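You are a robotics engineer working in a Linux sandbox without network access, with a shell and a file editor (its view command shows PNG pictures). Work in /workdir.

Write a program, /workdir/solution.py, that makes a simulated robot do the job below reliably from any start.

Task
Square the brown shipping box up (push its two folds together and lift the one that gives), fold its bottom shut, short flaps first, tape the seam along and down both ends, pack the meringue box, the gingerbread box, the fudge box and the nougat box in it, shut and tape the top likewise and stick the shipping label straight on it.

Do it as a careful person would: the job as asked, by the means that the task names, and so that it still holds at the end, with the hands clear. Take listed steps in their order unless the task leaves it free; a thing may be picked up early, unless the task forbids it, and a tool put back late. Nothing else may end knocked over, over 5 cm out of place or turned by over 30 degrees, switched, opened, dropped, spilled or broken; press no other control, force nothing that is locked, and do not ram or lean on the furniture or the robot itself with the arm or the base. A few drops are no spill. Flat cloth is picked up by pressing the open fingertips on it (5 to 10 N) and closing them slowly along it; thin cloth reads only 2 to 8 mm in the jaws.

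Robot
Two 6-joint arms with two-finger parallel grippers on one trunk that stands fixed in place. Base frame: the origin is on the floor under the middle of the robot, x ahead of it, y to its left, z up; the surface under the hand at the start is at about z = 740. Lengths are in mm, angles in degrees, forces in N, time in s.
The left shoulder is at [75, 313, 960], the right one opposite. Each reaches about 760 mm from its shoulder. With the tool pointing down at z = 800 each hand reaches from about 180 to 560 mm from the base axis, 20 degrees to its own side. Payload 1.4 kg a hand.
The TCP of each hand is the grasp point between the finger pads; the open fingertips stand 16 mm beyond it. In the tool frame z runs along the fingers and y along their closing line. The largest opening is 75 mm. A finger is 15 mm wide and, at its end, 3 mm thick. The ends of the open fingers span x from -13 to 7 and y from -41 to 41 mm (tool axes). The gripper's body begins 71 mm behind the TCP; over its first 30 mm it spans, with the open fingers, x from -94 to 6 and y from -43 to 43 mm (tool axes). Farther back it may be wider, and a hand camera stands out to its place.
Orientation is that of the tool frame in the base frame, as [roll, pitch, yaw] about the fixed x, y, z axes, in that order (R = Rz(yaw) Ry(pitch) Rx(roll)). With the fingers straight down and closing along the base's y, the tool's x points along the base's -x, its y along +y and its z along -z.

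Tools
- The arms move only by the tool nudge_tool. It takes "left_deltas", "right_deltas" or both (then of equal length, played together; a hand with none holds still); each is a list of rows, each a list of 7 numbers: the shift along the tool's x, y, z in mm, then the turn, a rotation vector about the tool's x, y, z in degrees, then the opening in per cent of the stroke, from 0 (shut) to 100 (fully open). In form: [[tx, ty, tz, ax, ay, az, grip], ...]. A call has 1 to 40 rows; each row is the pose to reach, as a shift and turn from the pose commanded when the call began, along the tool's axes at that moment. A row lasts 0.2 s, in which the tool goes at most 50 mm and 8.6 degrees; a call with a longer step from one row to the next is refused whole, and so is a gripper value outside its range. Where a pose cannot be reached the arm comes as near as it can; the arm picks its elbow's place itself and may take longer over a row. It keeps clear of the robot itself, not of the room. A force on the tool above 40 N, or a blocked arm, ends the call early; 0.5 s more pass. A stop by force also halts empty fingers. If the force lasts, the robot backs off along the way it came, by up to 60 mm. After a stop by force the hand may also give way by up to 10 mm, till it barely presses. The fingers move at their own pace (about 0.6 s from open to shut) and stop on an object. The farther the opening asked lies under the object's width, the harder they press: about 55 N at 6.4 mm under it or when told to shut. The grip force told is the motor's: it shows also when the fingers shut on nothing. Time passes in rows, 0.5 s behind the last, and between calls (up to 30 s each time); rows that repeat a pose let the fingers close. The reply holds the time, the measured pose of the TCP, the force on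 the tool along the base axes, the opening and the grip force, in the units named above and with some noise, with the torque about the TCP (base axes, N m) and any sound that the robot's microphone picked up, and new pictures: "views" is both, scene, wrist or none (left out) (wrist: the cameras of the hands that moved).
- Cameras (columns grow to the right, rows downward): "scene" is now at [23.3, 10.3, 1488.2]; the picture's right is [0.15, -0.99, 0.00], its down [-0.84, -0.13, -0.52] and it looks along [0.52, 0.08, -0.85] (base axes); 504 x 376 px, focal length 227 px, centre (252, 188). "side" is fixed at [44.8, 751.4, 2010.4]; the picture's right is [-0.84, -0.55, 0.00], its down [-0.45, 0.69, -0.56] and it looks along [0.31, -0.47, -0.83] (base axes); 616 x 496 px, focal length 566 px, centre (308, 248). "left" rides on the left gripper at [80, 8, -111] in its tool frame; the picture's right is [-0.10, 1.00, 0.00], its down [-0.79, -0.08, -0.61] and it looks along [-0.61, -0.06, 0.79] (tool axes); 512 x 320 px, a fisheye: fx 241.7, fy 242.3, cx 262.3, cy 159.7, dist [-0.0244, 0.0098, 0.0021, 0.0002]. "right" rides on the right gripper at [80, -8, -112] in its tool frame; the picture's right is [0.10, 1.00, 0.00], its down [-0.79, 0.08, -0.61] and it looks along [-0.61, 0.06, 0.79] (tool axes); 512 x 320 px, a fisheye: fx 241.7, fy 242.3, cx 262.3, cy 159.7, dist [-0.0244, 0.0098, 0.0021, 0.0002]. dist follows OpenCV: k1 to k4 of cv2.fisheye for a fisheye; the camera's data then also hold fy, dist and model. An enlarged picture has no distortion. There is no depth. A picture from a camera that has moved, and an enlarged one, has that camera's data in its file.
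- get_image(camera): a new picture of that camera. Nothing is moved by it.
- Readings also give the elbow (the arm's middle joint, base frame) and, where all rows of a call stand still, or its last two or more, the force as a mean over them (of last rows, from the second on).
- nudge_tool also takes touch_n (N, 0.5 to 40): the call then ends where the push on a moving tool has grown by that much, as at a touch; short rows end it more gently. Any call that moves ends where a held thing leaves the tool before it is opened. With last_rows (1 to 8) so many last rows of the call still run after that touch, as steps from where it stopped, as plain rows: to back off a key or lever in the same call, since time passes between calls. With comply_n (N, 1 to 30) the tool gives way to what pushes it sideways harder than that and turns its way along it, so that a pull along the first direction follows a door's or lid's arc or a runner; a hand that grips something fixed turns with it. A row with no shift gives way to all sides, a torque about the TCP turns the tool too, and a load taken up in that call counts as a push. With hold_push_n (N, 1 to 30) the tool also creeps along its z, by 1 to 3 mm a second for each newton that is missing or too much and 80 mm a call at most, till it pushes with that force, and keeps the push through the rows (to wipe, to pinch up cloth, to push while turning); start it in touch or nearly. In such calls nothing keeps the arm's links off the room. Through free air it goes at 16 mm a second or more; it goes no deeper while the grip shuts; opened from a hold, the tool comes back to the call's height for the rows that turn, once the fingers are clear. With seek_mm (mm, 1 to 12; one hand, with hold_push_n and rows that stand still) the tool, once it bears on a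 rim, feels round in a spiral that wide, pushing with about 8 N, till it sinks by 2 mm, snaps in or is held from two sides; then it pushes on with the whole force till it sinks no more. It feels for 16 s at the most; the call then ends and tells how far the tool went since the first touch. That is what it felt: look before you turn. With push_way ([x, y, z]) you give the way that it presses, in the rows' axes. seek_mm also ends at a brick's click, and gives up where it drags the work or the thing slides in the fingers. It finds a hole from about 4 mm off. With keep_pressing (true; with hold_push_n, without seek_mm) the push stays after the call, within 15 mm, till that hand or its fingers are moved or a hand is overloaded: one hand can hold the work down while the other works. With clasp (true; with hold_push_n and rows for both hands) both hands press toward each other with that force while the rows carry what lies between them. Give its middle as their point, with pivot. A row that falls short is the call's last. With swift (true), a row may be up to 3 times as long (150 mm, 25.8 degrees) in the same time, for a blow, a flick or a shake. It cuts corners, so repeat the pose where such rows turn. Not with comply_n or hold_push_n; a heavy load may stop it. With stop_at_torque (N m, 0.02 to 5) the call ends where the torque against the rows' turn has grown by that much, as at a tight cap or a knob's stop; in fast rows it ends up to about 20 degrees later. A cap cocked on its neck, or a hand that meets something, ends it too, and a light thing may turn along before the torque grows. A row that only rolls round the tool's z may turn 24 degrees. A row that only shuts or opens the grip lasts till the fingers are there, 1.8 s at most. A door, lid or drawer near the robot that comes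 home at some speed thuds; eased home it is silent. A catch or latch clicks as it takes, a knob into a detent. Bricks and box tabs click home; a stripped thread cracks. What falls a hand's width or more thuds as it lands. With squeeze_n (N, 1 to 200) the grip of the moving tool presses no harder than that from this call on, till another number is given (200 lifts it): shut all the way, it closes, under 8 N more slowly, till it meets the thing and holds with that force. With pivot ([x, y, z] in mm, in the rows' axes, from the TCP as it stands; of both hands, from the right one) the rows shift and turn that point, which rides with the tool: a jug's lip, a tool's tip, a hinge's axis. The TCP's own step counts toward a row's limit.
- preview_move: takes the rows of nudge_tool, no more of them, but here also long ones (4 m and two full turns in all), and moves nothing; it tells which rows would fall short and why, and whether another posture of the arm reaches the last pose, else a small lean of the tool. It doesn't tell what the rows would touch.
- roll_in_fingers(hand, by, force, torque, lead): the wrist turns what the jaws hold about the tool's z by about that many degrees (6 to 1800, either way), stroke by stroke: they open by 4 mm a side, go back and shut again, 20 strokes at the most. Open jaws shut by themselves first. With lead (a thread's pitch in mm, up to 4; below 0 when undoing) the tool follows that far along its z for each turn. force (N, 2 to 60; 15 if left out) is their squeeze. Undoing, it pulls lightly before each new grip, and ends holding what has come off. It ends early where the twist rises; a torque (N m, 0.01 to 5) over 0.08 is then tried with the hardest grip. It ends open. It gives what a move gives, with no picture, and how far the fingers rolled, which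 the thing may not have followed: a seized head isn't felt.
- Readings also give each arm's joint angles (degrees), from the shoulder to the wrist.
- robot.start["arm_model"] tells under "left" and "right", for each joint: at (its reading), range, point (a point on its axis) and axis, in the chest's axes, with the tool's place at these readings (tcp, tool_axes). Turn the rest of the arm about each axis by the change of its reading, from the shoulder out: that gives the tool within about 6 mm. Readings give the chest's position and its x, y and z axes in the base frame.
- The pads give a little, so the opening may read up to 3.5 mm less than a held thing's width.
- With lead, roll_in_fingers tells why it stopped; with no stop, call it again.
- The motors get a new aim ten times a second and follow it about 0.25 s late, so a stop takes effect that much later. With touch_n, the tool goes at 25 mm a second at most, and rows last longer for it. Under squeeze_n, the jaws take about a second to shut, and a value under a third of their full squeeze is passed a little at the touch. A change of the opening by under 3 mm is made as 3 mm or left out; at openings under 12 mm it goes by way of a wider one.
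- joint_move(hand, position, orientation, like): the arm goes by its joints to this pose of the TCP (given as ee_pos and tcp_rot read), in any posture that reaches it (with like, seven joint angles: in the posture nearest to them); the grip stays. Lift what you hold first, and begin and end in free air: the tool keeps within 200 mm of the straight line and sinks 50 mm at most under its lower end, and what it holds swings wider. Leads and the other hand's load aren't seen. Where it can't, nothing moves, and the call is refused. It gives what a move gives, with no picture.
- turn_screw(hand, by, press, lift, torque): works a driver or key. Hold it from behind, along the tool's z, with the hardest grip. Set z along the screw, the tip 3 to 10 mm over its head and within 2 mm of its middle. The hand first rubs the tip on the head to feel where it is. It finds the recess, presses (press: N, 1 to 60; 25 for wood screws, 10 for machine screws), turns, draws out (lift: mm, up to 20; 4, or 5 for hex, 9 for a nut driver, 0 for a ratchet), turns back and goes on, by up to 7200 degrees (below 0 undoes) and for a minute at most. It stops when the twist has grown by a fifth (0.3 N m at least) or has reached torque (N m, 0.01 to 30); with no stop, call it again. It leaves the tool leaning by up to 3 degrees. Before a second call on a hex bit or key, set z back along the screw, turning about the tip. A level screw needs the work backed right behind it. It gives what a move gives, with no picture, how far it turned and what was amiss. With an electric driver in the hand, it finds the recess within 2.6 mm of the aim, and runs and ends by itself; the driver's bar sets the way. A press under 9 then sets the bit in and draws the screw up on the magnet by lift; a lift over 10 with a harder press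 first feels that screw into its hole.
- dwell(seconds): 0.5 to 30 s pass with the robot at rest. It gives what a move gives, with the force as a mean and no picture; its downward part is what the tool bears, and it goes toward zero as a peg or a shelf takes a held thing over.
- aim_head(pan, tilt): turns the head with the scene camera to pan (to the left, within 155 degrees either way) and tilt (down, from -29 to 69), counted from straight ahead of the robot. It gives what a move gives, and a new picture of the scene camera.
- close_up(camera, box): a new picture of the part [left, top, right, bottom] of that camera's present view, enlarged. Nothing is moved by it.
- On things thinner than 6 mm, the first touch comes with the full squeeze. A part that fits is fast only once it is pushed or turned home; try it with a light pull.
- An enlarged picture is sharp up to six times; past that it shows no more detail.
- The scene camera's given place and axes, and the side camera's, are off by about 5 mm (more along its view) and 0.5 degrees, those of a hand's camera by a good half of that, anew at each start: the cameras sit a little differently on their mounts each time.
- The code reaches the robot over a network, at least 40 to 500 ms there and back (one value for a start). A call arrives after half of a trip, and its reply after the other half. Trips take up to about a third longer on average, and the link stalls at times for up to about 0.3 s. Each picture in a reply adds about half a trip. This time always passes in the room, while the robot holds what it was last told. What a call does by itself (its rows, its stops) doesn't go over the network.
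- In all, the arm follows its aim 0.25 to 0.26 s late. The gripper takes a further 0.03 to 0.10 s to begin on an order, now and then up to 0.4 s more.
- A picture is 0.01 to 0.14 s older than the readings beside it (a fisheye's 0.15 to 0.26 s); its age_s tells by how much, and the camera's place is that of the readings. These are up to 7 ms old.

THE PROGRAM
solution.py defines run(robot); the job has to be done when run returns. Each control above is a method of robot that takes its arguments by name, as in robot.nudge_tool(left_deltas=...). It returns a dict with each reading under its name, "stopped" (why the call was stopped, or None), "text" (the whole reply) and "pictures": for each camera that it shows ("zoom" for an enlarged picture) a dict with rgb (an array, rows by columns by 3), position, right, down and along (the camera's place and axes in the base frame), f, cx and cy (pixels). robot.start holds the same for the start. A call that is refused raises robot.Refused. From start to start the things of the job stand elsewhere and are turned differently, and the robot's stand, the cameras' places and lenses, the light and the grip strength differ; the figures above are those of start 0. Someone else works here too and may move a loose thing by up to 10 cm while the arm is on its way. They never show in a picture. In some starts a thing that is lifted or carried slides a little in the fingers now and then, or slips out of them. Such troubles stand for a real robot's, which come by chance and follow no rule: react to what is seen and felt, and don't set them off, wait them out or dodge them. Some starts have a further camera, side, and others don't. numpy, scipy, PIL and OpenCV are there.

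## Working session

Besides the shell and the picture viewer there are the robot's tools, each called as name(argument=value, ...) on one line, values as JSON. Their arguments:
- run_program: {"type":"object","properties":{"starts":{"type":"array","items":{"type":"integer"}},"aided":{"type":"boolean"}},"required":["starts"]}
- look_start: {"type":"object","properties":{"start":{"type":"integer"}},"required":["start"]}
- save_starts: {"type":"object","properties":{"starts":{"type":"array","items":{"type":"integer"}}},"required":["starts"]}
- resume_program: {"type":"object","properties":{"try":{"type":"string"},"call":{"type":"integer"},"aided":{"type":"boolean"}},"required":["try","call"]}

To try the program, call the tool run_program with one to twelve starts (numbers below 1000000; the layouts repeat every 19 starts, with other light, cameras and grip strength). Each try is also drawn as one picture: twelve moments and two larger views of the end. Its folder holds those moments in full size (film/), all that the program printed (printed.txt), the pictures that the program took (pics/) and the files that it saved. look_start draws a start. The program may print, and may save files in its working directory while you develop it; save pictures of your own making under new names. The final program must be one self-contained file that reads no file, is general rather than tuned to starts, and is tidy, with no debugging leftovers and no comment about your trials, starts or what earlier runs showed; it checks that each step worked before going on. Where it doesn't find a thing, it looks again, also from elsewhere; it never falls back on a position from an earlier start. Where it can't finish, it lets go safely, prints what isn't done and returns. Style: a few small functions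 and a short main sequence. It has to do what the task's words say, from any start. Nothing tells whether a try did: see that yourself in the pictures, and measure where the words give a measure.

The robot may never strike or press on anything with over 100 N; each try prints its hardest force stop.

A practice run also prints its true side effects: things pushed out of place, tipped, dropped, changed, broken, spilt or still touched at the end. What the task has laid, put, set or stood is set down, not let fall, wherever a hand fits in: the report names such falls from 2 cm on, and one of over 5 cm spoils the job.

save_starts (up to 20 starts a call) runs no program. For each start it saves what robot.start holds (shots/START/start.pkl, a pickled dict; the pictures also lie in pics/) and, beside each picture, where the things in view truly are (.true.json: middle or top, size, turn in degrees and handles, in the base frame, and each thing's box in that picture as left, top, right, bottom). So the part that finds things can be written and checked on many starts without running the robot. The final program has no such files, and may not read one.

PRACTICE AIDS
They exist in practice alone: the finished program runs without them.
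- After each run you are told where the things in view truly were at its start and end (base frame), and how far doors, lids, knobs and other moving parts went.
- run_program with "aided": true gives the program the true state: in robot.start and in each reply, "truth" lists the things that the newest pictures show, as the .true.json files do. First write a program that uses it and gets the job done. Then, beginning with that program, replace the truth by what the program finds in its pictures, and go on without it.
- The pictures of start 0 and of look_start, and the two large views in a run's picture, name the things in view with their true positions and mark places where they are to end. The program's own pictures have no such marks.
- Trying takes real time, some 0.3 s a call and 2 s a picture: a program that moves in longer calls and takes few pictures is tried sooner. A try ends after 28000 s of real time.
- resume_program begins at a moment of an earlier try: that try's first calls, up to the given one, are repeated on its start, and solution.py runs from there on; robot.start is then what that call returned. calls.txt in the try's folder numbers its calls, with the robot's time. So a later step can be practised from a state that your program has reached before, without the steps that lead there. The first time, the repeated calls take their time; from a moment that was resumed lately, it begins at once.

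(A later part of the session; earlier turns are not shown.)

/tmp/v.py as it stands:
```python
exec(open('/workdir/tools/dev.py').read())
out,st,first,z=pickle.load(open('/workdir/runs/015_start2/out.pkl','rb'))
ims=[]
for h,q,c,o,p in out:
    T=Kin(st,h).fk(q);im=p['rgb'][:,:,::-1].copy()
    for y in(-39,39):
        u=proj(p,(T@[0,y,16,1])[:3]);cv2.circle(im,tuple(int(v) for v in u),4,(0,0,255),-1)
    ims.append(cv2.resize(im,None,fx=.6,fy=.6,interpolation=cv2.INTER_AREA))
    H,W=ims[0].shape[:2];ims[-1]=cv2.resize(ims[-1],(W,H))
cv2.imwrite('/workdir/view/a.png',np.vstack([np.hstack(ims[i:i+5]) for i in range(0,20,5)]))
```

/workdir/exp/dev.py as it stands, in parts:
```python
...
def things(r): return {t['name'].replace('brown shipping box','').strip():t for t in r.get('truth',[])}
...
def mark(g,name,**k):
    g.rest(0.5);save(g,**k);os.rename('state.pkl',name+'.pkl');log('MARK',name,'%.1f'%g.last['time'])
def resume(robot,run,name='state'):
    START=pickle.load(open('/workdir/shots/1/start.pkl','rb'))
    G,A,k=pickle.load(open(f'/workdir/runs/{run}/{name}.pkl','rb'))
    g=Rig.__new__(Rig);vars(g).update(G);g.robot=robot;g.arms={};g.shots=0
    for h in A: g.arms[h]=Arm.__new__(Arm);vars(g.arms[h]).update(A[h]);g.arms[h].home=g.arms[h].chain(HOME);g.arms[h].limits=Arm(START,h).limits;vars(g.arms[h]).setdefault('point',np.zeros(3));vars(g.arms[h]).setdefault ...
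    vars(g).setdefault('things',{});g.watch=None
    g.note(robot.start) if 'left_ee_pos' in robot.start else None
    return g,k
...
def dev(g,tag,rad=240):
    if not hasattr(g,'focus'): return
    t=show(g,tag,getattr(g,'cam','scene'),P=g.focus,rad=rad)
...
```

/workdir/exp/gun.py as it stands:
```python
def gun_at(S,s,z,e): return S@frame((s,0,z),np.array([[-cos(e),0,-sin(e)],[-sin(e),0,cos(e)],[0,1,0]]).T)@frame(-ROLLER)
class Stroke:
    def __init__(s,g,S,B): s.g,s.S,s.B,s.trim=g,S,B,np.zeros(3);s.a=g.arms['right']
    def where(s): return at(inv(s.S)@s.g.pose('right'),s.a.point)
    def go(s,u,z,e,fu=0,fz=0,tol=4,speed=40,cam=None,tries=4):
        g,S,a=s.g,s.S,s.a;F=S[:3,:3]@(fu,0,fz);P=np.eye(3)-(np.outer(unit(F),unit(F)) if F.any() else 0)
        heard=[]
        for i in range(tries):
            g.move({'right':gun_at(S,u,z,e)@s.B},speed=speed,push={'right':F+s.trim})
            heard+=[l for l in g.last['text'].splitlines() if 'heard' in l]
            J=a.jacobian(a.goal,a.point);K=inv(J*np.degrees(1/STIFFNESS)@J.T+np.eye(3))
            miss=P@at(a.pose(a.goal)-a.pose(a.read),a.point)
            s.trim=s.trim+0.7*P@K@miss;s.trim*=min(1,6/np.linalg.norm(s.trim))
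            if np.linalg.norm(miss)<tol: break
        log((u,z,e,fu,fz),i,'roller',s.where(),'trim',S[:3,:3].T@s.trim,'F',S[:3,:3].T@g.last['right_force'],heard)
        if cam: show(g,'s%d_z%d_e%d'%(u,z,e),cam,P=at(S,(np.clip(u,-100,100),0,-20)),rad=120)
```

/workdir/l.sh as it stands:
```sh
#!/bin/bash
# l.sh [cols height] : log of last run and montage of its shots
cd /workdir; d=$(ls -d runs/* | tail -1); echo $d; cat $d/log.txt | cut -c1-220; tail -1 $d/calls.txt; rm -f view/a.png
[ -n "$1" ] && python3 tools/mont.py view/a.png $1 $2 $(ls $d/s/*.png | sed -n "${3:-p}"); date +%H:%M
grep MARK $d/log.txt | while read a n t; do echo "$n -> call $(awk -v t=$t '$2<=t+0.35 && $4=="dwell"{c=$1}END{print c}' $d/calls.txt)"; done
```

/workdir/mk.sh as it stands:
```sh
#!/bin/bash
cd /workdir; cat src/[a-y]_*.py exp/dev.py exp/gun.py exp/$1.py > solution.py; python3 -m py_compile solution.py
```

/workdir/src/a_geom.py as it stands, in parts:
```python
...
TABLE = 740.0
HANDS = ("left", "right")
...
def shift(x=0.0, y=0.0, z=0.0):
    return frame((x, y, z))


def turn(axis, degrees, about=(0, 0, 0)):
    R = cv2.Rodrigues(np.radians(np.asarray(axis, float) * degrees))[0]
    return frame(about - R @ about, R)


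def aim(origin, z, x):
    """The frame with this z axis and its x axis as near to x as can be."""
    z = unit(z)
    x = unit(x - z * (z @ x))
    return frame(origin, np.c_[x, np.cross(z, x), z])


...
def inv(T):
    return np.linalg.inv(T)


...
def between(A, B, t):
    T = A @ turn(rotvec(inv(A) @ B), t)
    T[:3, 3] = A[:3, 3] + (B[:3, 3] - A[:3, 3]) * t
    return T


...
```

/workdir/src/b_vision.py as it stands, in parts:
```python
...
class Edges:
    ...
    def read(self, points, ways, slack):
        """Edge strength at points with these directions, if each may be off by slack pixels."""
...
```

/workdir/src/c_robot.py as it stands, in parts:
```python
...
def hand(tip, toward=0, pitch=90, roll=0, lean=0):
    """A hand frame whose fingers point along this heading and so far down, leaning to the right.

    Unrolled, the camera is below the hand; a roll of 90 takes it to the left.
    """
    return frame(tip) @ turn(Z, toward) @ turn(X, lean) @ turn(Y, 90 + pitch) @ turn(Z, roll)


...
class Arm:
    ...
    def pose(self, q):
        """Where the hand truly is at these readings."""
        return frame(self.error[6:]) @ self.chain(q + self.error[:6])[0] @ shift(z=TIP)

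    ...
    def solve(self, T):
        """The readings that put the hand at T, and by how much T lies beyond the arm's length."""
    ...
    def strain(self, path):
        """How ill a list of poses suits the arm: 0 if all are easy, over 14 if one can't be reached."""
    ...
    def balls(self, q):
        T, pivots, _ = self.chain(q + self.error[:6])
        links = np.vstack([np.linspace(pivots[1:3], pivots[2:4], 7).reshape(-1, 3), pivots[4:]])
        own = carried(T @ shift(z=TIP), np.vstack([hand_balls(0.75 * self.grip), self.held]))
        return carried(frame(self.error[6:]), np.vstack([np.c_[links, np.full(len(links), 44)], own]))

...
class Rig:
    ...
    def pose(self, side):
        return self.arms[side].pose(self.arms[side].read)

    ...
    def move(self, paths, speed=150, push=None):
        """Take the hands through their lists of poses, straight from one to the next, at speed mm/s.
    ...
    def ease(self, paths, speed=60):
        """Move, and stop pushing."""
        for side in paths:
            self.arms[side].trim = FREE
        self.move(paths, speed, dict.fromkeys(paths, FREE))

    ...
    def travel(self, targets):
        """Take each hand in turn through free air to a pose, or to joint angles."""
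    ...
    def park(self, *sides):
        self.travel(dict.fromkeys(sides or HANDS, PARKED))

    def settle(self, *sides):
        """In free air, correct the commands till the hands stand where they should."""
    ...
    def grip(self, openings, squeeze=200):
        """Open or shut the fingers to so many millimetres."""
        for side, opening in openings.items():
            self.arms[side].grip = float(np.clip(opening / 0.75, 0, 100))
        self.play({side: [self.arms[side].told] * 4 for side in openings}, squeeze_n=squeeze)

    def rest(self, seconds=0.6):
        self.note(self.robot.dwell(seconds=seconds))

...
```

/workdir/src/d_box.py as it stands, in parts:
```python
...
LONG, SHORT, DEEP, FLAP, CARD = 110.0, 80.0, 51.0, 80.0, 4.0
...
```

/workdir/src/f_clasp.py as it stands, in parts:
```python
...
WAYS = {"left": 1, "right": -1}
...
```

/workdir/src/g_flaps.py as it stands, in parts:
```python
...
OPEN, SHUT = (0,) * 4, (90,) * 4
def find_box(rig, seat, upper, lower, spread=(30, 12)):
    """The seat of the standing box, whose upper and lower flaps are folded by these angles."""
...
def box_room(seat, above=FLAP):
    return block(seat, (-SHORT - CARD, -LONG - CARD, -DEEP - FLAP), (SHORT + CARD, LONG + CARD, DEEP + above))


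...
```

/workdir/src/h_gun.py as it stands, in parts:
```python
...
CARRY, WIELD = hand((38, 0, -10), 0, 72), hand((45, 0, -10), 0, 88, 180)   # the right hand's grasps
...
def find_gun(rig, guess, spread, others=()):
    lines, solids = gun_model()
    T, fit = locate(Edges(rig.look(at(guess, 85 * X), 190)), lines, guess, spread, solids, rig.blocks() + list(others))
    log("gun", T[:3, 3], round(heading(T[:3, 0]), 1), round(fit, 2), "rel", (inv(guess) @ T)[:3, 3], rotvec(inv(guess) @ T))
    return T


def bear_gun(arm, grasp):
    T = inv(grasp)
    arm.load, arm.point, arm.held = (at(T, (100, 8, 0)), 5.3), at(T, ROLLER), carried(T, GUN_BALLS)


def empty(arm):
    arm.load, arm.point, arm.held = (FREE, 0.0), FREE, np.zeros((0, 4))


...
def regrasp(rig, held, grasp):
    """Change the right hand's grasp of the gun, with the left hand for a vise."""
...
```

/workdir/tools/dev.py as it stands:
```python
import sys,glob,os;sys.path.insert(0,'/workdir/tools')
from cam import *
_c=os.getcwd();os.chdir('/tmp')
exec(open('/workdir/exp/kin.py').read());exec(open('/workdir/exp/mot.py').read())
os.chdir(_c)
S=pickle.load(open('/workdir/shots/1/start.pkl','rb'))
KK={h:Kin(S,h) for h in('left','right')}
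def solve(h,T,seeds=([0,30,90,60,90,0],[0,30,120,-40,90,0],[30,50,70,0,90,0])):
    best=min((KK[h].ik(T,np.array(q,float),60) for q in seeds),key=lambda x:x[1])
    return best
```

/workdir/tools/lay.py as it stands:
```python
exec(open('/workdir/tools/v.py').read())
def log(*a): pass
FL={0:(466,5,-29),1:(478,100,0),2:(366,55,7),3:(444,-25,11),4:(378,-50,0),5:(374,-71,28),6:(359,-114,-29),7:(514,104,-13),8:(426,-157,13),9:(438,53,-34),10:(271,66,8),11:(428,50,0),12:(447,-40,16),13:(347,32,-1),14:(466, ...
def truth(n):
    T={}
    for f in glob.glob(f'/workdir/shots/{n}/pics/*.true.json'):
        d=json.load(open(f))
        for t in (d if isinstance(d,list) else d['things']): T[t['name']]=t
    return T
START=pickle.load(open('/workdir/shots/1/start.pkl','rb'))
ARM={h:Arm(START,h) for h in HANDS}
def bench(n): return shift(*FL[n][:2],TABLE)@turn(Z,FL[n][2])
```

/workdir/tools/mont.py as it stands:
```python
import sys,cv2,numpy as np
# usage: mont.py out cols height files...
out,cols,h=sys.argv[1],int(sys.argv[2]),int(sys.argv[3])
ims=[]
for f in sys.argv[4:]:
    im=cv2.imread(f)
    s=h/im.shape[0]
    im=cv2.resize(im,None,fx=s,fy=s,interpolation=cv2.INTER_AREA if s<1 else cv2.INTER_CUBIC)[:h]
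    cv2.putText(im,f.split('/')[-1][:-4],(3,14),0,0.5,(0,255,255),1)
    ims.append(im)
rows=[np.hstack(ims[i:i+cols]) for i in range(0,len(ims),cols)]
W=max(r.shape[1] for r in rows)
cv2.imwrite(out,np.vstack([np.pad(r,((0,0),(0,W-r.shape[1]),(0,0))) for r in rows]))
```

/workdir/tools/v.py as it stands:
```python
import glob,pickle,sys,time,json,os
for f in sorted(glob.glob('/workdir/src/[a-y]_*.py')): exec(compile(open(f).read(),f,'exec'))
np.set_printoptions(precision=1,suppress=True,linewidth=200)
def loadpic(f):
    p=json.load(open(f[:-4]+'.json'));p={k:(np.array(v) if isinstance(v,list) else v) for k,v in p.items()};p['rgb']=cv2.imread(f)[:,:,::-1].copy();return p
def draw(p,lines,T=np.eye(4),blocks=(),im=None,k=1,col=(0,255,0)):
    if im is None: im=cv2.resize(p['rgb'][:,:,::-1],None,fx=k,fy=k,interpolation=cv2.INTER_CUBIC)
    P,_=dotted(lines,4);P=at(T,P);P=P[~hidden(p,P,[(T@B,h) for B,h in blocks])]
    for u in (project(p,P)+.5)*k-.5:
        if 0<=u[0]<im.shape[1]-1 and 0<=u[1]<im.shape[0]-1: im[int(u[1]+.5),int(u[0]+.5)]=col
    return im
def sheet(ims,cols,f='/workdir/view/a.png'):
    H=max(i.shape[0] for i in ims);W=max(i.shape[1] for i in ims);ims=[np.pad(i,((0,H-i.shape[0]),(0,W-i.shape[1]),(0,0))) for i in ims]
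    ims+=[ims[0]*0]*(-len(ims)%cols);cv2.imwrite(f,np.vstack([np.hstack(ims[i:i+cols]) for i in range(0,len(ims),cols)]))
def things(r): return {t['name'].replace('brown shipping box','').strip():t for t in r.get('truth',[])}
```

```bash
cd /workdir && ./l.sh 6 250
```

```text
runs/076_start1
hold | bw=90 fbf=-1 ftf=1 lbf=90 lw=90 rbf=90 rw=90 | in [478.0, 7.0, 916.0] -70.0 | box [401.0, -21.0, 871.0] 90 | tips [251.7 471.5 998.7] [443.1  -3.1 919. ]
pinch | bw=90 fbf=-1 lbf=92 lw=90 rbf=93 rw=90 | in [479.0, 7.0, 916.0] -70.0 | box [402.0, -20.0, 871.0] 90 | tips [515.6 109.9 971.5] [444.7  -3.7 915.5]
bent | bbf=78 bw=90 fbf=-1 ftf=1 lbf=92 lw=90 rbf=93 rw=90 | in [478.0, 8.0, 916.0] -70.0 | box [402.0, -20.0, 871.0] 90 | tips [465.9  97.1 930.9] [446.9  -2.4 916. ]
over | bbf=78 bw=90 fbf=-1 lbf=89 lw=90 rbf=89 rw=90 | in [478.0, 8.0, 916.0] -70.0 | box [401.0, -20.0, 871.0] 90 | tips [465.8  97.1 932.2] [491.2   0.  936.5]
out | bbf=81 bw=90 fbf=-1 ftf=2 lbf=89 lw=90 rbf=89 rw=90 | in [477.0, 8.0, 916.0] -70.0 | box [400.0, -21.0, 871.0] 90 | tips [ 465.8  128.6 1042.5] [490.5  -1.6 934.1]
flat | bbf=90 bw=90 fbf=-1 ftf=3 lbf=90 lw=90 rbf=90 rw=90 | in [474.0, 6.0, 916.0] -70.0 | box [398.0, -22.0, 871.0] 90 | tips [ 461.4  128.4 1036.4] [485.2  -2.7 922.2]
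pinch | bbf=90 bw=90 ftf=2 lbf=90 lw=90 rbf=90 rw=90 | in [476.0, 6.0, 916.0] -71.0 | box [399.0, -21.0, 871.0] 90 | tips [360.1  55.9 973.7] [485.9  -1.3 922.8]
bent | bbf=90 btf=-1 bw=89 fbf=73 lbf=90 lw=91 rbf=90 rw=91 | in [475.0, 3.0, 916.0] -71.0 | box [398.0, -23.0, 871.0] 90 | tips [407.2  71.4 935.3] [487.3  -1.1 923.5]
rightoff | bbf=82 bw=89 fbf=73 ftf=2 lbf=89 lw=91 rbf=89 rw=91 | in [475.0, 4.0, 916.0] -71.0 | box [398.0, -22.0, 871.0] 90 | tips [407.1  71.3 935.1] [ 464.3   -8.6 1034.5]
moved | bbf=52 bw=90 fbf=40 ftf=1 lbf=87 lw=90 rbf=88 rw=90 | in [458.0, 23.0, 921.0] -22.0 | box [426.0, -55.0, 880.0] 93 | tips [350.3  10.8 970.8] [ 462.1   -8.2 1039.6]
out | bbf=52 bw=90 fbf=42 ftf=1 lbf=87 lw=90 rbf=88 rw=90 | in [455.0, 18.0, 916.0] -24.0 | box [422.0, -57.0, 871.0] 90 | tips [ 313.7    9.8 1052.2] [ 461.2   -7.7 1039.4]
end |  | in [455.0, 18.0, 916.0] -24.0 | box [422.0, -57.0, 871.0] 90 | tips [ 252.   470.  1000.8] [ 249.6 -499.3 1006.4]
box 90 [443.1  13.3 871. ] 66.3 0.55
box 86 [440.5  14.1 871. ] 66.7 0.48
box 94 [442.5  13.  871. ] 65.3 0.44
MARK long 558.8
gun [ 386.  -220.2  769. ] -1.8 0.83 rel [ 1.  -0.2  0. ] [ 0.   0.  -1.8]
[2.  2.  0.7 1. ]
[1.7 5.2 0.5 1. ]
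gun [ 323.8    0.7 1130.8] 1.7 0.79 rel [-6.4  2.2 -1. ] [-0.   1.7 -0.5]
MARK wield 668.3
half | bbf=77 bw=90 fbf=71 ftf=1 lbf=89 lw=90 rbf=89 | in [455.0, 18.0, 916.0] -24.0 | box [423.0, -57.0, 871.0] 90 | tips [372.   38.1 938.3] [ 641.2  -65.7 1124.3]
shut | bbf=90 bw=90 fbf=90 lbf=90 lw=90 rbf=90 | in [455.0, 18.0, 916.0] -24.0 | box [423.0, -57.0, 871.0] 90 | tips [372.7  41.2 923.2] [ 641.5  -65.7 1122.5]
(-140.0, -70, 97, 0, 0) [-140.6   -0.9  -70.7] trim [0.2 0.9 2.2] L [75.2  2.1 -3.2] []
(-127.0, -70, 97, 0, 0) [-126.9   -0.4  -68.8] trim [0.2 0.9 2.1] L [74.8  2.2 -3. ] []
(-126.0, -70, 97, 8, 0) [-120.4   -0.7  -68.7] trim [0. 1. 2.] L [75.2  2.1 -3.2] []
(-126.0, -55, 97, 8, 0) [-119.9   -0.7  -57.5] trim [0.  1.4 2.8] L [75.2  2.1 -3.2] []
(-126.0, -40, 97, 8, 0) [-120.    -0.7  -41.4] trim [0.  1.6 3. ] L [75.2  2.  -3.2] ['heard: rip']
(-126.0, -25, 97, 8, 0) [-120.5   -0.7  -24.9] trim [-0.   1.7  3. ] L [75.2  2.  -3.2] ['heard: rip']
(-126.0, -12, 97, 8, 0) [-120.6   -0.8  -11.6] trim [-0.   1.9  3. ] L [75.2  2.  -3.2] ['heard: rip']
wall1 | bbf=90 bw=90 fbf=90 lbf=90 lw=90 rbf=90 | in [456.0, 19.0, 916.0] -24.0 | box [423.0, -56.0, 871.0] 90 | tips [373.4  41.7 922.8] [ 609.2  -49.5 1085.4]
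(-126.0, -6, 97, 6, 0) [-121.5   -1.2   -8.1] trim [0.  2.2 3.3] L [74.8  2.1 -3. ] []
(-127.0, -6, 97, 0.01, 0) [-127.4    0.5   -4.9] trim [-0.   2.1  3.2] L [74.8  2.1 -3. ] []
(-128.0, 20, 97, 0, 0) [-129.4    0.9   24.5] trim [0.3 1.3 1.5] L [74.5  2.2 -2.7] []
(-99, 18, 97, 0, 0) [-97.8   0.4  18.3] trim [-0.2  0.6  1.3] L [75.   2.4 -3.4] []
(-99, 12.0, 97, 0, 2) [-100.1   -0.7    9.8] trim [-0.3  0.5  0. ] L [74.9  1.6 -3.4] []
(-99, 12.0, 97, 0, 5) [-100.4   -0.4    9.2] trim [-0.2  0.5  0. ] L [74.5  1.7 -3.2] ['heard: rip']
(-99, 12.0, 97, 0, 8) [-99.7   0.1   7.4] trim [-0.2  0.5  0. ] L [74.5  1.7 -3.2] []
(-85, 12.0, 92, 0, 8) [-92.6  -1.5   7.8] trim [1.9 0.7 0. ] L [74.5  1.7 -3.2] []
(-55, 12.0, 83, 0, 8) [-45.6  -0.2   7.3] trim [-0.4  0.1 -0. ] L [74.1  1.8 -2.9] []
(-20, 12.0, 72, 0, 8) [-24.9   1.    5.8] trim [ 1.5 -0.7  0. ] L [74.1  1.8 -2.9] []
mid | bbf=90 bw=91 fbf=90 lbf=90 lw=89 rbf=90 | in [457.0, 19.0, 916.0] -24.0 | box [424.0, -56.0, 871.0] 90 | tips [374.5  41.5 923.1] [ 444.2   21.8 1109.9]
(15, 12.0, 62, 0, 8) [22.  -0.7  6.9] trim [-1.6 -1.9 -0. ] L [ 357.  -348.3   73.9] []
(50, 12.0, 55, 0, 8) [44.8  2.6  6.4] trim [ 0.2 -2.7 -0. ] L [ 357.  -349.2   74.3] []
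(80, 12.0, 50, 0, 8) [84.3 -1.2  7.4] trim [-2.6 -3.3 -0. ] L [ 356.9 -349.6   74.7] []
(100, 12.0, 47, 0, 8) [97.2  4.8  5.7] trim [-2.  -5.7 -0. ] L [ 357.2 -350.2   74.7] []
top | bbf=90 bw=91 fbf=90 lbf=90 lw=89 rbf=90 | in [456.0, 18.0, 916.0] -24.0 | box [424.0, -56.0, 871.0] 90 | tips [ 256.8  477.6 1000.7] [ 265.5   97.  1082.1]
press | bbf=90 btf=1 bw=91 fbf=90 lbf=90 lw=89 rbf=90 rw=89 | in [456.0, 18.0, 916.0] -24.0 | box [424.0, -57.0, 871.0] 90 | tips [449.6  84.  919.3] [ 264.1   97.8 1082.6]
MARK press 819.8
(106, 12.0, 47, 0, 6) [106.7   1.2   6.7] trim [-2.1 -5.6 -0. ] L [ 22.5 -67.3  -6.7] []
(106, 13.0, 47, 0, 0.01) [105.7  -3.6  21.4] trim [0.9 1.1 0. ] L [ 22.4 -67.   -5.7] []
(134.0, 14.0, 47, 0, 0) [136.3   3.1  14. ] trim [-1.7 -3.1 -2.2] L [ 22.  -67.1  -5.7] []
(132.0, -15, 47, 0, 0) [133.6  -2.6 -15.5] trim [-2.  -1.8 -1.4] L [ 22.4 -67.   -6.2] []
(126.0, -15, 47, -2, 0) [123.4  -0.9 -14.7] trim [-0.  -1.6 -1.4] L [ 22.4 -67.   -6.2] []
(126.0, -15, 47, -5, 0) [122.6  -0.7 -14.7] trim [ 0.  -1.5 -1.3] L [ 22.  -67.1  -6.2] []
(126.0, -15, 47, -8, 0) [121.2  -0.6 -14. ] trim [-0.  -1.5 -1.3] L [ 22.  -66.9  -6. ] ['heard: rip']
wall2 | bbf=90 btf=1 bw=91 fbf=90 lbf=90 lw=89 rbf=90 rw=89 | in [456.0, 18.0, 916.0] -24.0 | box [424.0, -57.0, 871.0] 90 | tips [449.8  83.4 920. ] [ 245.3  109.2 1062.9]
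(126.0, -30, 47, -8, 0) [120.1  -1.  -26.2] trim [-0.  -2.8 -2.9] L [ 22.  -66.9  -6. ] []
(126.0, -45, 47, -8, 0) [121.1   1.9 -45.1] trim [-0.  -3.2 -3.2] L [ 21.7 -66.9  -6. ] ['heard: rip']
(126.0, -60, 47, -8, 0) [121.1   1.9 -60. ] trim [-0.  -3.8 -3.5] L [ 21.7 -66.9  -6. ] []
down | bbf=90 btf=1 bw=90 fbf=90 lbf=90 lw=90 rbf=90 rw=90 | in [457.0, 18.0, 916.0] -24.0 | box [424.0, -57.0, 871.0] 90 | tips [450.2  83.3 920. ] [ 244.6  108.  1016.7]
(126.0, -60, 52, -6, 0) [122.4   1.  -61.4] trim [ 0.  -3.8 -3.4] L [ 21.7 -66.9  -6. ] ['heard: snap']
e52 | bbf=90 btf=1 bw=90 fbf=90 lbf=90 lw=90 rbf=90 rw=90 | in [457.0, 18.0, 916.0] -23.0 | box [424.0, -57.0, 871.0] 90 | tips [450.2  83.3 920. ] [ 254.6  103.5 1022.7]
(126.0, -60, 57, -6, 0) [124.9  -0.6 -60. ] trim [ 0.  -3.6 -3.3] L [ 21.6 -67.7  -6. ] []
e57 | bbf=90 btf=1 bw=90 fbf=90 lbf=90 lw=90 rbf=90 rw=90 | in [457.0, 18.0, 916.0] -23.0 | box [424.0, -57.0, 871.0] 90 | tips [450.5  84.  920. ] [ 265.4   98.8 1031.2]
(126.0, -60, 62, -6, 0) [125.1  -5.8 -54.1] trim [ 0.  -1.4 -3.2] L [ 21.2 -67.7  -6. ] []
e62 | bbf=90 btf=1 bw=90 fbf=90 lbf=90 lw=90 rbf=90 rw=90 | in [457.0, 18.0, 916.0] -23.0 | box [425.0, -57.0, 871.0] 90 | tips [450.9  83.9 920. ] [ 279.    94.8 1042.8]
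(126.0, -60, 67, -6, 0) [126.6  -6.7 -51.4] trim [-0.   0.  -4.5] L [ 21.2 -67.5  -5.8] []
e67 | bbf=90 btf=1 bw=90 fbf=90 lbf=90 lw=90 rbf=90 rw=90 | in [458.0, 18.0, 916.0] -23.0 | box [425.0, -57.0, 871.0] 90 | tips [450.8  83.7 920.2] [ 291.1   89.6 1049.7]
(156.0, -60, 60, 0, 0) [156.9   7.4 -73.6] trim [-0.9 -2.2 -0.1] L [ 21.6 -67.4  -6.2] []
(156.0, 40, 60, 0, 0) [152.7  -0.3  44.6] trim [-0.1 -1.3 -1.8] L [ 21.6 -67.4  -6.2] []
off | bbf=90 bw=90 fbf=90 lbf=90 lw=90 rbf=90 | in [458.0, 17.0, 916.0] -23.0 | box [425.0, -58.0, 871.0] 90 | tips [249.6 469.6 995.8] [ 247.9  106.  1140.3]
route right 7 (np.float64(1.322444595997684), 24) 13.985677160359614 110.875718882124
end | bbf=90 fbf=90 lbf=90 rbf=90 rw=90 | in [458.0, 17.0, 916.0] -23.0 | box [425.0, -58.0, 871.0] 90 | tips [248.2 470.  994.9] [ 504.  -271.  1122.3]
endS | bbf=90 fbf=90 lbf=90 rbf=90 rw=90 | in [458.0, 17.0, 916.0] -23.0 | box [425.0, -58.0, 871.0] 90 | tips [248.2 470.  994.9] [ 504.  -271.  1122.3]
MARK taped 905.9
474 905.9 s dwell
11:50
long -> call 287
wield -> call 339
press -> call 423
taped -> call 474
```

View /workdir/view/a.png

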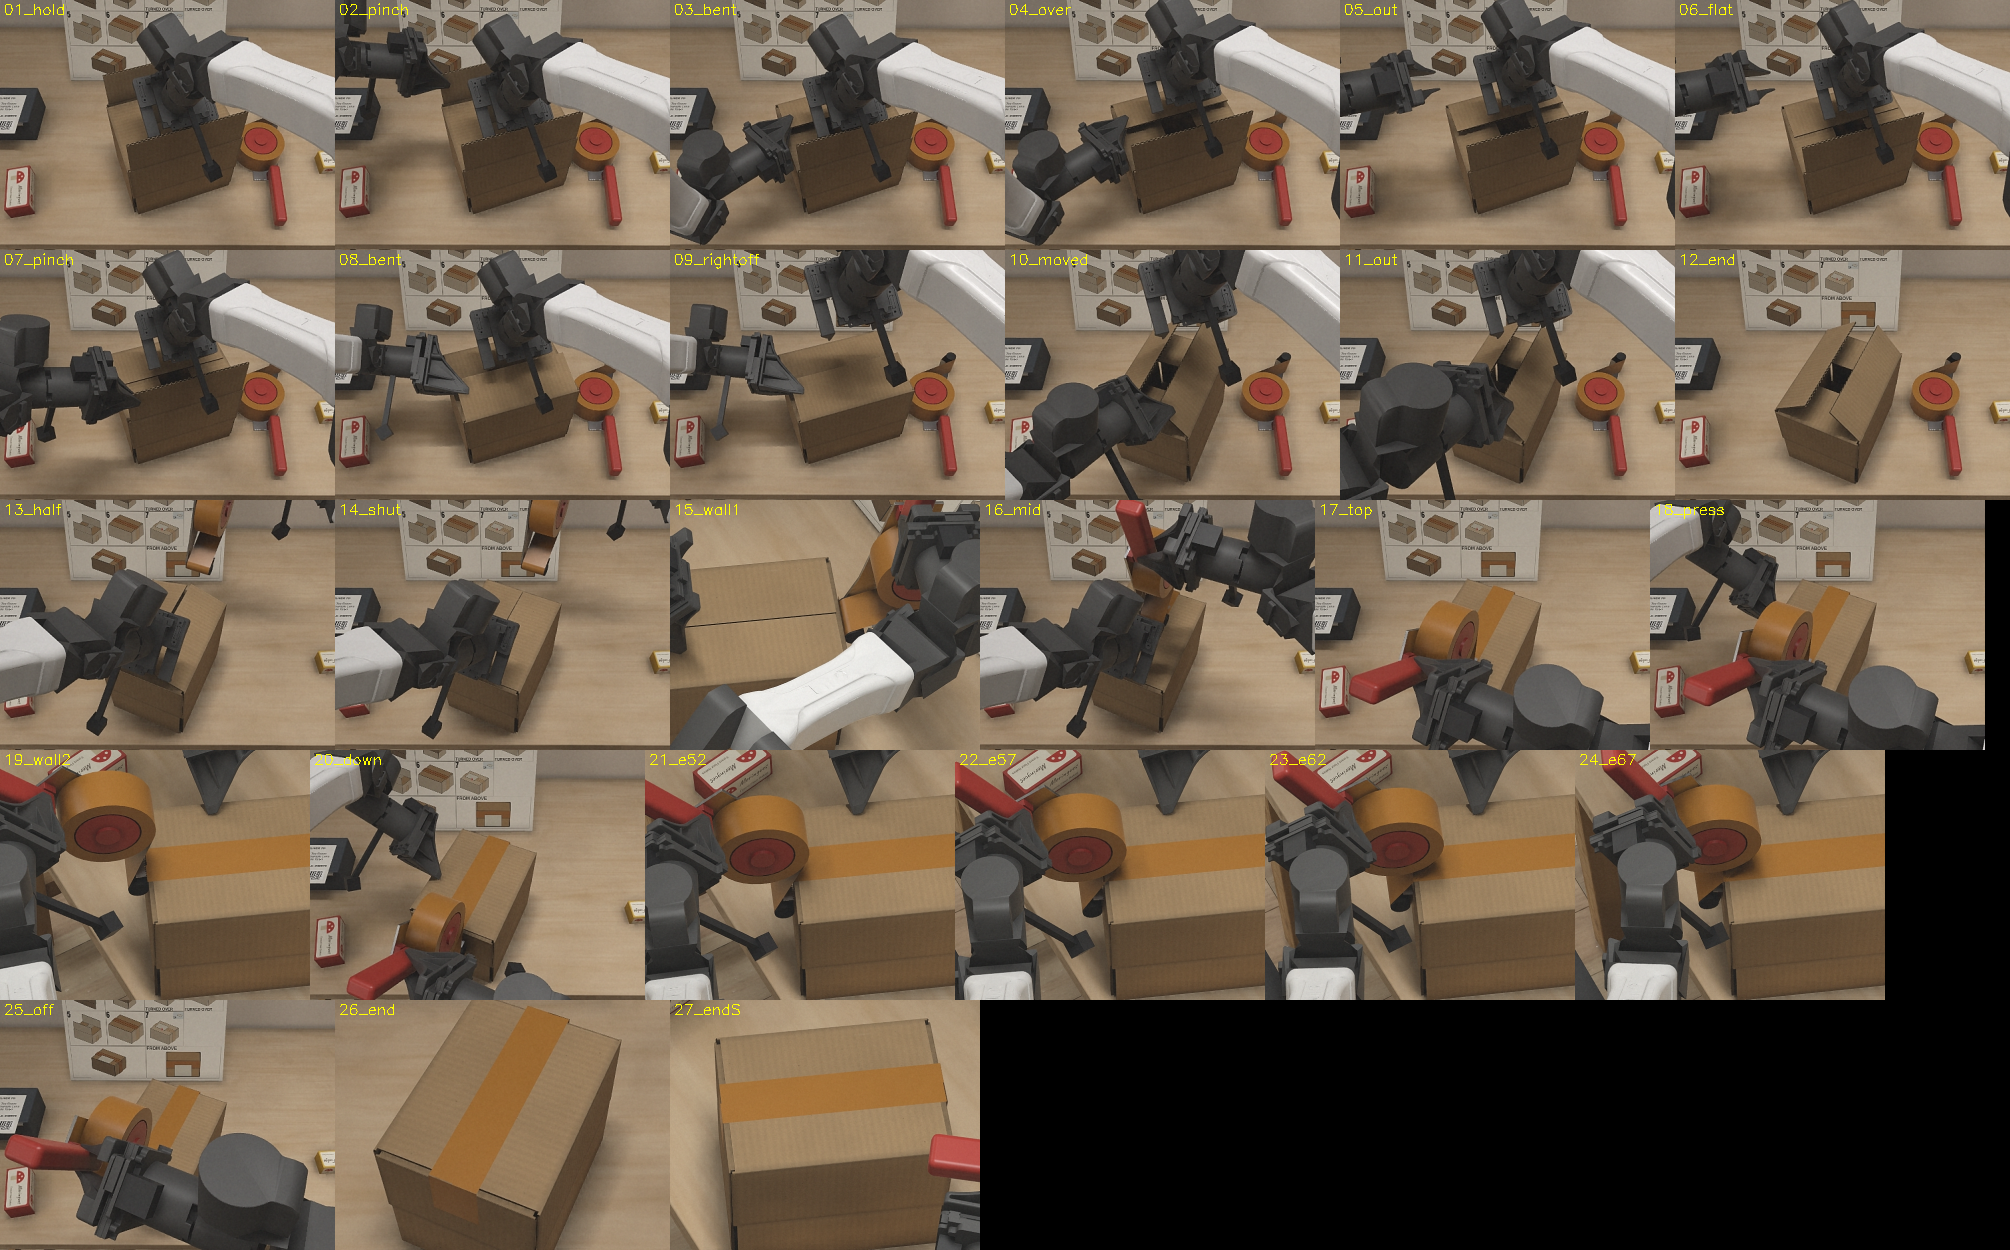

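```bash
cd /workdir && python3 tools/mont.py view/a.png 2 600 runs/076_start1/s/26*.png runs/076_start1/s/21*.png
```

```text
(no output)
```

View /workdir/view/a.png

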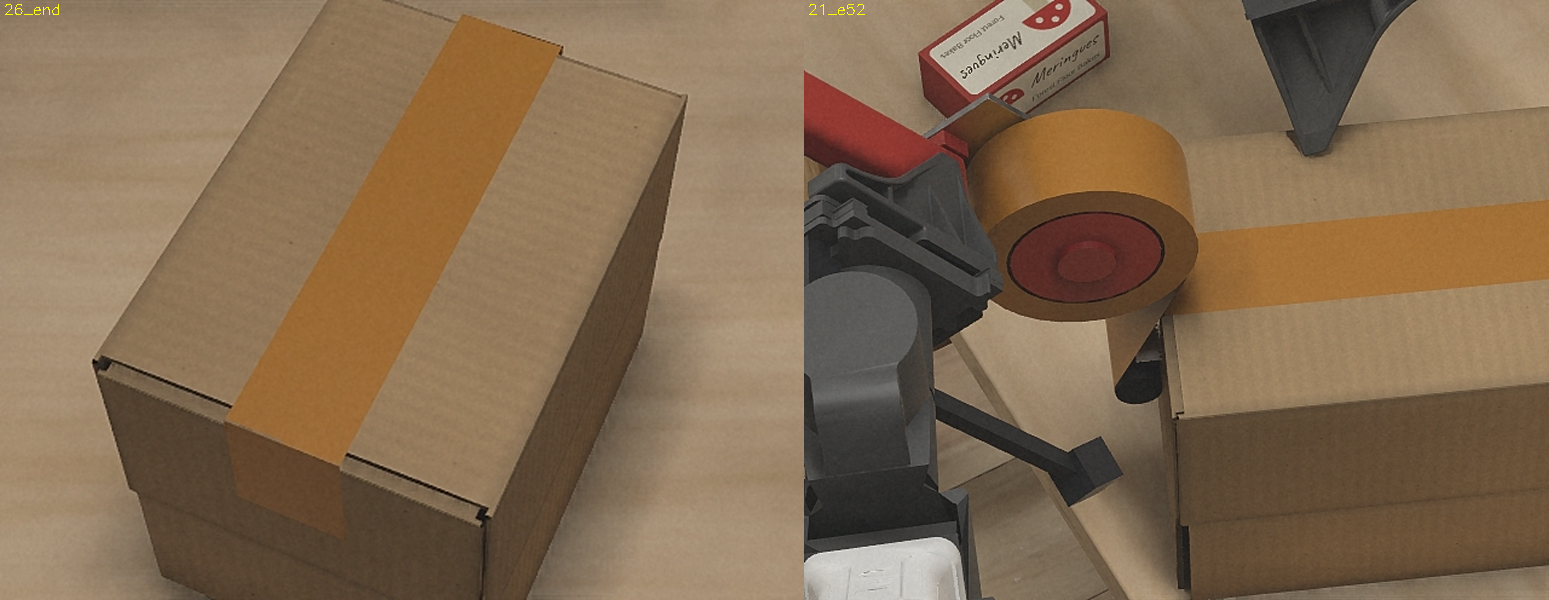

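```bash
cd /workdir && cat > /tmp/q5.py <<'E'
exec(open('/workdir/tools/lay.py').read())
def cl(seat,tilt,half,al,gap=0): return {side: seat @ shift(y=way * (half + 2 + gap)) @ turn(Y, tilt) @ hand((0, 0, 0), -al * way, 0) for side, way in WAYS.items()}
for cy in (30,-30,-100):
  for al in (45,55):
    for tilt in (30,45,60,75):
        s=shift(445,cy,871)@turn(Z,-23);o=[]
        for P in (s@shift(-25,0,-38),s@shift(-5,0,50),s@shift(25,0,-38)):
            C=cl(P,tilt,84,al);o.append([round(ARM[h].strain(C[h])) for h in HANDS])
        q={h:ARM[h].solve(C[h])[0] for h in HANDS}
        for h in HANDS: ARM[h].grip=0
        A,B=(ARM[h].balls(q[h]) for h in HANDS)
        print(cy,al,tilt,o,round((np.linalg.norm(A[:,None,:3]-B[:,:3],axis=2)-A[:,3:]-B[:,3]).min()))
E
python3 /tmp/q5.py
```

```text
30 45 30 [[0, 0], [0, 0], [0, 0]] 166
30 45 45 [[0, 0], [0, 0], [0, 0]] 166
30 45 60 [[0, 0], [0, 0], [0, 0]] 166
30 45 75 [[0, 0], [3, 0], [0, 0]] 166
30 55 30 [[0, 4], [0, 0], [0, 0]] 167
30 55 45 [[0, 0], [0, 0], [0, 0]] 167
30 55 60 [[0, 0], [0, 0], [0, 0]] 167
30 55 75 [[0, 0], [15, 0], [9, 0]] 167
-30 45 30 [[0, 2], [0, 0], [0, 0]] 166
-30 45 45 [[0, 0], [0, 0], [0, 0]] 166
-30 45 60 [[0, 0], [0, 0], [0, 0]] 166
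-30 45 75 [[0, 0], [0, 0], [0, 0]] 166
-30 55 30 [[0, 9], [0, 0], [0, 1]] 167
-30 55 45 [[0, 0], [0, 0], [0, 0]] 167
-30 55 60 [[0, 0], [0, 0], [0, 0]] 167
-30 55 75 [[0, 0], [4, 0], [0, 0]] 167
-100 45 30 [[0, 8], [0, 0], [0, 0]] 166
-100 45 45 [[0, 0], [0, 0], [0, 0]] 166
-100 45 60 [[0, 0], [0, 0], [0, 0]] 166
-100 45 75 [[0, 0], [0, 0], [0, 0]] 166
-100 55 30 [[0, 9], [0, 0], [0, 0]] 167
-100 55 45 [[0, 0], [0, 0], [0, 0]] 167
-100 55 60 [[0, 0], [0, 0], [0, 0]] 167
-100 55 75 [[0, 0], [0, 0], [9, 0]] 167
```

```bash
cd /workdir && cat > src/f_clasp.py <<'E'

# ---------------------------------------------------------------- turning the box

# A seat is a level frame at the box's middle: y along the seam, x away from the robot.
WAYS = {"left": 1, "right": -1}
STANDING = aim((0, 0, 0), Z, -Y)


def upend(rig, hold, half, landing, sweep):
    """Clasp the box between shut tips off its middle and lift it, so that it swings round under them.

    hold and landing are frames midway between the tips, which are half apart from them along y;
    sweep is how far the box's corners lie from there.
    """
    def tips(T, tilt, gap=0):
        return {side: T @ shift(y=way * (half + CARD + 2 + gap)) @ turn(Y, tilt) @ hand((0, 0, 0), -45 * way, 0)
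                for side, way in WAYS.items()}

    def carry(T, tilt, force, speed, height=None):
        T = T if height is None else shift(z=TABLE + height - T[2, 3]) @ T
        rig.move(tips(T, tilt), speed, {side: -way * force * T[:3, 1] for side, way in WAYS.items()})

    rig.grip(dict.fromkeys(HANDS, 0))
    rig.travel({side: shift(z=70) @ T for side, T in tips(hold, 45, 35).items()})
    rig.move(tips(hold, 45, 20), 100)
    rig.settle(*HANDS)
    carry(hold, 45, 0, 40)
    carry(hold, 45, 7, 40)
    dev(rig, "clasp")
    carry(between(hold, landing, 0.2), 45, 7, 40, sweep - 25)
    dev(rig, "lift")
    carry(between(hold, landing, 0.4), 45, 7, 25, sweep + 12)
    dev(rig, "lift2")
    rig.rest(2)
    carry(landing @ shift(-25), 72, 6, 40, sweep + 12)
    dev(rig, "turned")
    carry(landing @ shift(-5), 72, 6, 30, sweep - 20)
    dev(rig, "lower")
    carry(shift(z=-6) @ landing, 72, 5, 30)
    dev(rig, "down")
    carry(shift(z=-3) @ landing, 72, 0, 60)
    rig.move(tips(landing, 72, 25), 60)
    rig.move({side: shift(z=70) @ T for side, T in tips(landing, 60, 60).items()})
    dev(rig, "free")


def turn_over(rig, seat, spot):
    """Turn the box end over end, from its open flaps onto its taped bottom."""
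    across = turn(Z, -90)
    upend(rig, seat @ across @ shift(-25, 0, -37), SHORT, spot @ across @ shift(25, 0, 37), 167)
E
cat >> src/h_gun.py <<'E'


def check_grasp(rig, grasp):
    """The grasp as the head sees it."""
    rig.rest()
    grasp = inv(find_gun(rig, rig.pose("right") @ inv(grasp), (9, 3, 6, 0, 8, 2))) @ rig.pose("right")
    bear_gun(rig.arms["right"], grasp)
    return grasp


def put_gun(rig, home, grasp):
    rig.travel({"right": shift(z=110) @ home @ grasp})
    rig.move({"right": shift(z=22) @ home @ grasp}, speed=100)
    rig.settle("right")
    rig.move({"right": home @ grasp}, speed=25)
    dev(rig, "low")
    empty(rig.arms["right"])
    rig.ease({"right": home @ grasp})
    rig.rest()
    dev(rig, "down")
    rig.grip({"right": 50})
    rig.move({"right": shift(z=90) @ home @ grasp}, speed=100)
    dev(rig, "put")
E
cat > exp/e39.py <<'E'
def run(robot):
    g,k=resume(robot,'076_start1','taped');seat=k['seat'];g.cam='scene';del g.focus
    B=check_grasp(g,regrasp(g,k['B'],CARRY));g.focus=np.array([470,-200,800.]);g.watch='red tape gun'
    put_gun(g,k['home'],B);g.watch=None;g.park();g.focus=np.array([445,15,880.]);g.cam='side'
    seat=find_box(g,seat,SHUT,OPEN);g.things['box']=box_room(seat,CARD);mark(g,'home',seat=seat,home=k['home'])
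    spot=shift(445,15,TABLE+55)@turn(Z,67)
    turn_over(g,seat,spot);g.things['box']=box_room(spot);g.park();g.cam='scene';dev(g,'end')
    seat=find_box(g,spot,OPEN,SHUT);g.things['box']=box_room(seat);mark(g,'over',seat=seat,home=k['home'])
E
./mk.sh e39
```

```text
(no output)
```

resume_program(try="076_start1", call=474, aided=true)

```text
start 1: the program ran to its end; ended at 1088 s after 91 calls; force stops 0; side effects: none; picture: runs/077_start1/film.png
truly, at the start (base frame, mm): meringue box middle [409.0, 337.0, 761.0], turned -169.0 degrees; brown shipping box inside top [433.0, 180.0, 823.0], turned -90.0 degrees; gingerbread box middle [401.0, 509.0, 757.0], turned -46.0 degrees; fudge box middle [491.0, -370.0, 755.0], turned 93.0 degrees; nougat box middle [379.0, -408.0, 754.0], turned 130.0 degrees; shipping label middle [583.0, 400.0, 815.0], turned -90.0 degrees; short toadstool stem middle [448.0, -570.0, 777.0], turned -90.0 degrees; tall toadstool stem middle [498.0, -620.0, 788.0], turned -90.0 degrees; chocolate fir middle [548.0, -570.0, 795.0], turned -90.0 degrees; red tape gun middle [486.0, -204.0, 769.0], turned -2.0 degrees; short toadstool stem middle [448.0, -670.0, 777.0], turned -90.0 degrees; chocolate fir middle [548.0, -620.0, 795.0], turned -90.0 degrees; cake pillar middle [598.0, -570.0, 801.0], turned -90.0 degrees; drying block middle [523.0, -645.0, 754.0], turned -90.0 degrees; chocolate fir middle [548.0, -670.0, 795.0], turned -90.0 degrees; cake pillar middle [598.0, -620.0, 801.0], turned -90.0 degrees
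truly, at the end (base frame, mm): brown shipping box middle [455.0, -65.0, 792.0], turned 157.0 degrees; meringue box middle [409.0, 338.0, 761.0], turned -168.0 degrees; brown shipping box inside top [486.0, 10.0, 748.0], turned 157.0 degrees; gingerbread box middle [401.0, 509.0, 757.0], turned -46.0 degrees; fudge box middle [491.0, -370.0, 755.0], turned 93.0 degrees; nougat box middle [379.0, -408.0, 754.0], turned 130.0 degrees; shipping label middle [583.0, 400.0, 815.0], turned -90.0 degrees; short toadstool stem middle [448.0, -570.0, 777.0], turned -90.0 degrees; short toadstool stem middle [448.0, -670.0, 777.0], turned -90.0 degrees; tall toadstool stem middle [498.0, -620.0, 788.0], turned -90.0 degrees; chocolate fir middle [548.0, -570.0, 795.0], turned -90.0 degrees; chocolate fir middle [548.0, -620.0, 795.0], turned -90.0 degrees; drying block middle [523.0, -645.0, 754.0], turned -90.0 degrees; chocolate fir middle [548.0, -670.0, 795.0], turned -90.0 degrees; cake pillar middle [598.0, -570.0, 801.0], turned -90.0 degrees; cake pillar middle [598.0, -620.0, 801.0], turned -90.0 degrees
truly, parts that move: brown shipping box front bottom flap turns from 90 (shut) to 0 (open) degrees: 0.5 at the start, -0.7 to 90.3 on the way, 90 at the end; brown shipping box left bottom flap turns from 90 (shut) to 0 (open) degrees: 80.8 at the start, 80.7 to 92.3 on the way, 89.7 at the end; brown shipping box right bottom flap turns from 90 (shut) to 0 (open) degrees: 80.9 at the start, 80.7 to 93.1 on the way, 89.7 at the end; brown shipping box back bottom flap turns from 90 (shut) to 0 (open) degrees: 0.4 at the start, -0.1 to 90.3 on the way, 90 at the end; brown shipping box left wall turns from 90 (shut) to 0 (open) degrees: 89.9 at the start, 89.4 to 91.1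 on the way, 89.5 at the end; brown shipping box right wall turns from 90 (shut) to 0 (open) degrees: 89.9 at the start, 89.4 to 91.1 on the way, 89.5 at the end; brown shipping box back wall turns from 90 (shut) to 0 (open) degrees: 90.1 at the start, 88.9 to 90.6 on the way, 90.5 at the end; brown shipping box front top flap turns from 90 (shut) to 0 (open) degrees: 0.9 at the start, -0.7 to 3.4 on the way, 0.5 at the end
```

```bash
cd /workdir && ./l.sh 4 300
```

```text
runs/077_start1
[-2.   0.1 -0.2  1. ]
[ 0.6 -3.9  0.2  1. ]
gun [ 331.1   -4.  1130.3] 3.2 0.81 rel [-0.1 -2.2  5.2] [0.  3.2 1.6]
low | fbf=90 lbf=90 lw=90 rbf=90 rw=90 | in [457.0, 18.0, 916.0] -23.0 | box [425.0, -57.0, 871.0] 90 | tips [ 253.7  474.3 1003.8] [ 423.  -220.   754.7]
      {'centre': [483.0, -198.0, 770.0], 'yaw': -3.0, 'tilt': 1, 'foot_top_z': [739.0, 801.0], 'handles': [[389.0, -211.0, 769.0]]} Fr [0.8, 1.8, -0.9] 21.8
down | fbf=90 lbf=90 lw=90 rbf=90 rw=90 | in [457.0, 18.0, 916.0] -23.0 | box [425.0, -57.0, 871.0] 90 | tips [ 253.7  474.4 1003.4] [ 423.1 -220.1  754.5]
      {'centre': [483.0, -198.0, 770.0], 'yaw': -3.0, 'tilt': 1, 'foot_top_z': [739.0, 801.0], 'handles': [[389.0, -211.0, 769.0]]} Fr [3.2, 1.2, 6.7] 21.8
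put | bbf=90 fbf=90 lbf=90 lw=90 rbf=90 rw=90 | in [457.0, 18.0, 916.0] -23.0 | box [425.0, -57.0, 871.0] 90 | tips [ 254.1  474.6 1003.8] [ 426.2 -218.7  837.6]
      {'centre': [483.0, -199.0, 769.0], 'yaw': -3.0, 'tilt': 0, 'foot_top_z': [740.0, 798.0], 'handles': [[389.0, -212.0, 769.0]]} Fr [-0.9, 0.1, -3.3] 49.8
box 90 [444.5  11.5 871. ] 65.5 0.45
box 86 [447.8  12.9 871. ] 67.0 0.4
box 94 [449.7   9.5 871. ] 65.0 0.37
MARK home 1026.0
clasp | bbf=90 btf=1 bw=90 fbf=90 lbf=90 lw=90 rbf=90 | in [458.0, 18.0, 916.0] -24.0 | box [425.0, -57.0, 872.0] 90 | tips [452.9  97.8 826.3] [387.8 -51.5 838.4]
lift | bbf=90 btf=1 bw=90 fbf=90 lbf=90 lw=90 rbf=90 | in [492.0, 5.0, 945.0] -26.0 | box [442.0, -62.0, 905.0] 91 | tips [464.3  95.3 871.6] [397.1 -52.1 886.8]
lift2 | bbf=90 btf=1 bw=90 fbf=90 lbf=90 lw=90 rbf=90 rw=90 | in None None | box [395.0, -44.0, 878.0] 93 | tips [471.8  91.6 907.6] [406.9 -56.2 922.9]
turned | bbf=90 btf=1 bw=90 fbf=90 lbf=90 lw=90 rbf=90 | in None None | box [430.0, -55.0, 874.0] 89 | tips [476.7  91.7 919.9] [416.2 -60.3 920.9]
lower | bbf=90 btf=1 bw=90 fbf=90 lbf=90 lw=90 rbf=90 rw=90 | in None None | box [453.0, -63.0, 855.0] 90 | tips [498.5  83.2 894.3] [432.3 -65.5 891.6]
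down | bbf=90 btf=1 bw=90 fbf=90 lbf=90 rbf=90 rw=90 | in None None | box [454.0, -65.0, 799.0] 90 | tips [500.4  80.9 828.8] [433.7 -67.7 828.2]
free | bbf=90 btf=1 bw=90 fbf=90 rbf=90 rw=90 | in None None | box [455.0, -65.0, 792.0] 90 | tips [524.1 141.  897. ] [ 418.1 -123.9  909.8]
end |  | in [486.0, 10.0, 748.0] 157.0 | box [455.0, -65.0, 792.0] 90 | tips [252.7 472.9 999.5] [ 256.1 -499.7 1002.7]
box 90 [472.5   6.6 795. ] 67.3 0.52
box 86 [469.4   8.3 795. ] 67.2 0.41
box 94 [472.2   6.9 795. ] 66.5 0.42
MARK over 1087.3
565 1087.3 s dwell
12:05
home -> call 534
over -> call 565
```

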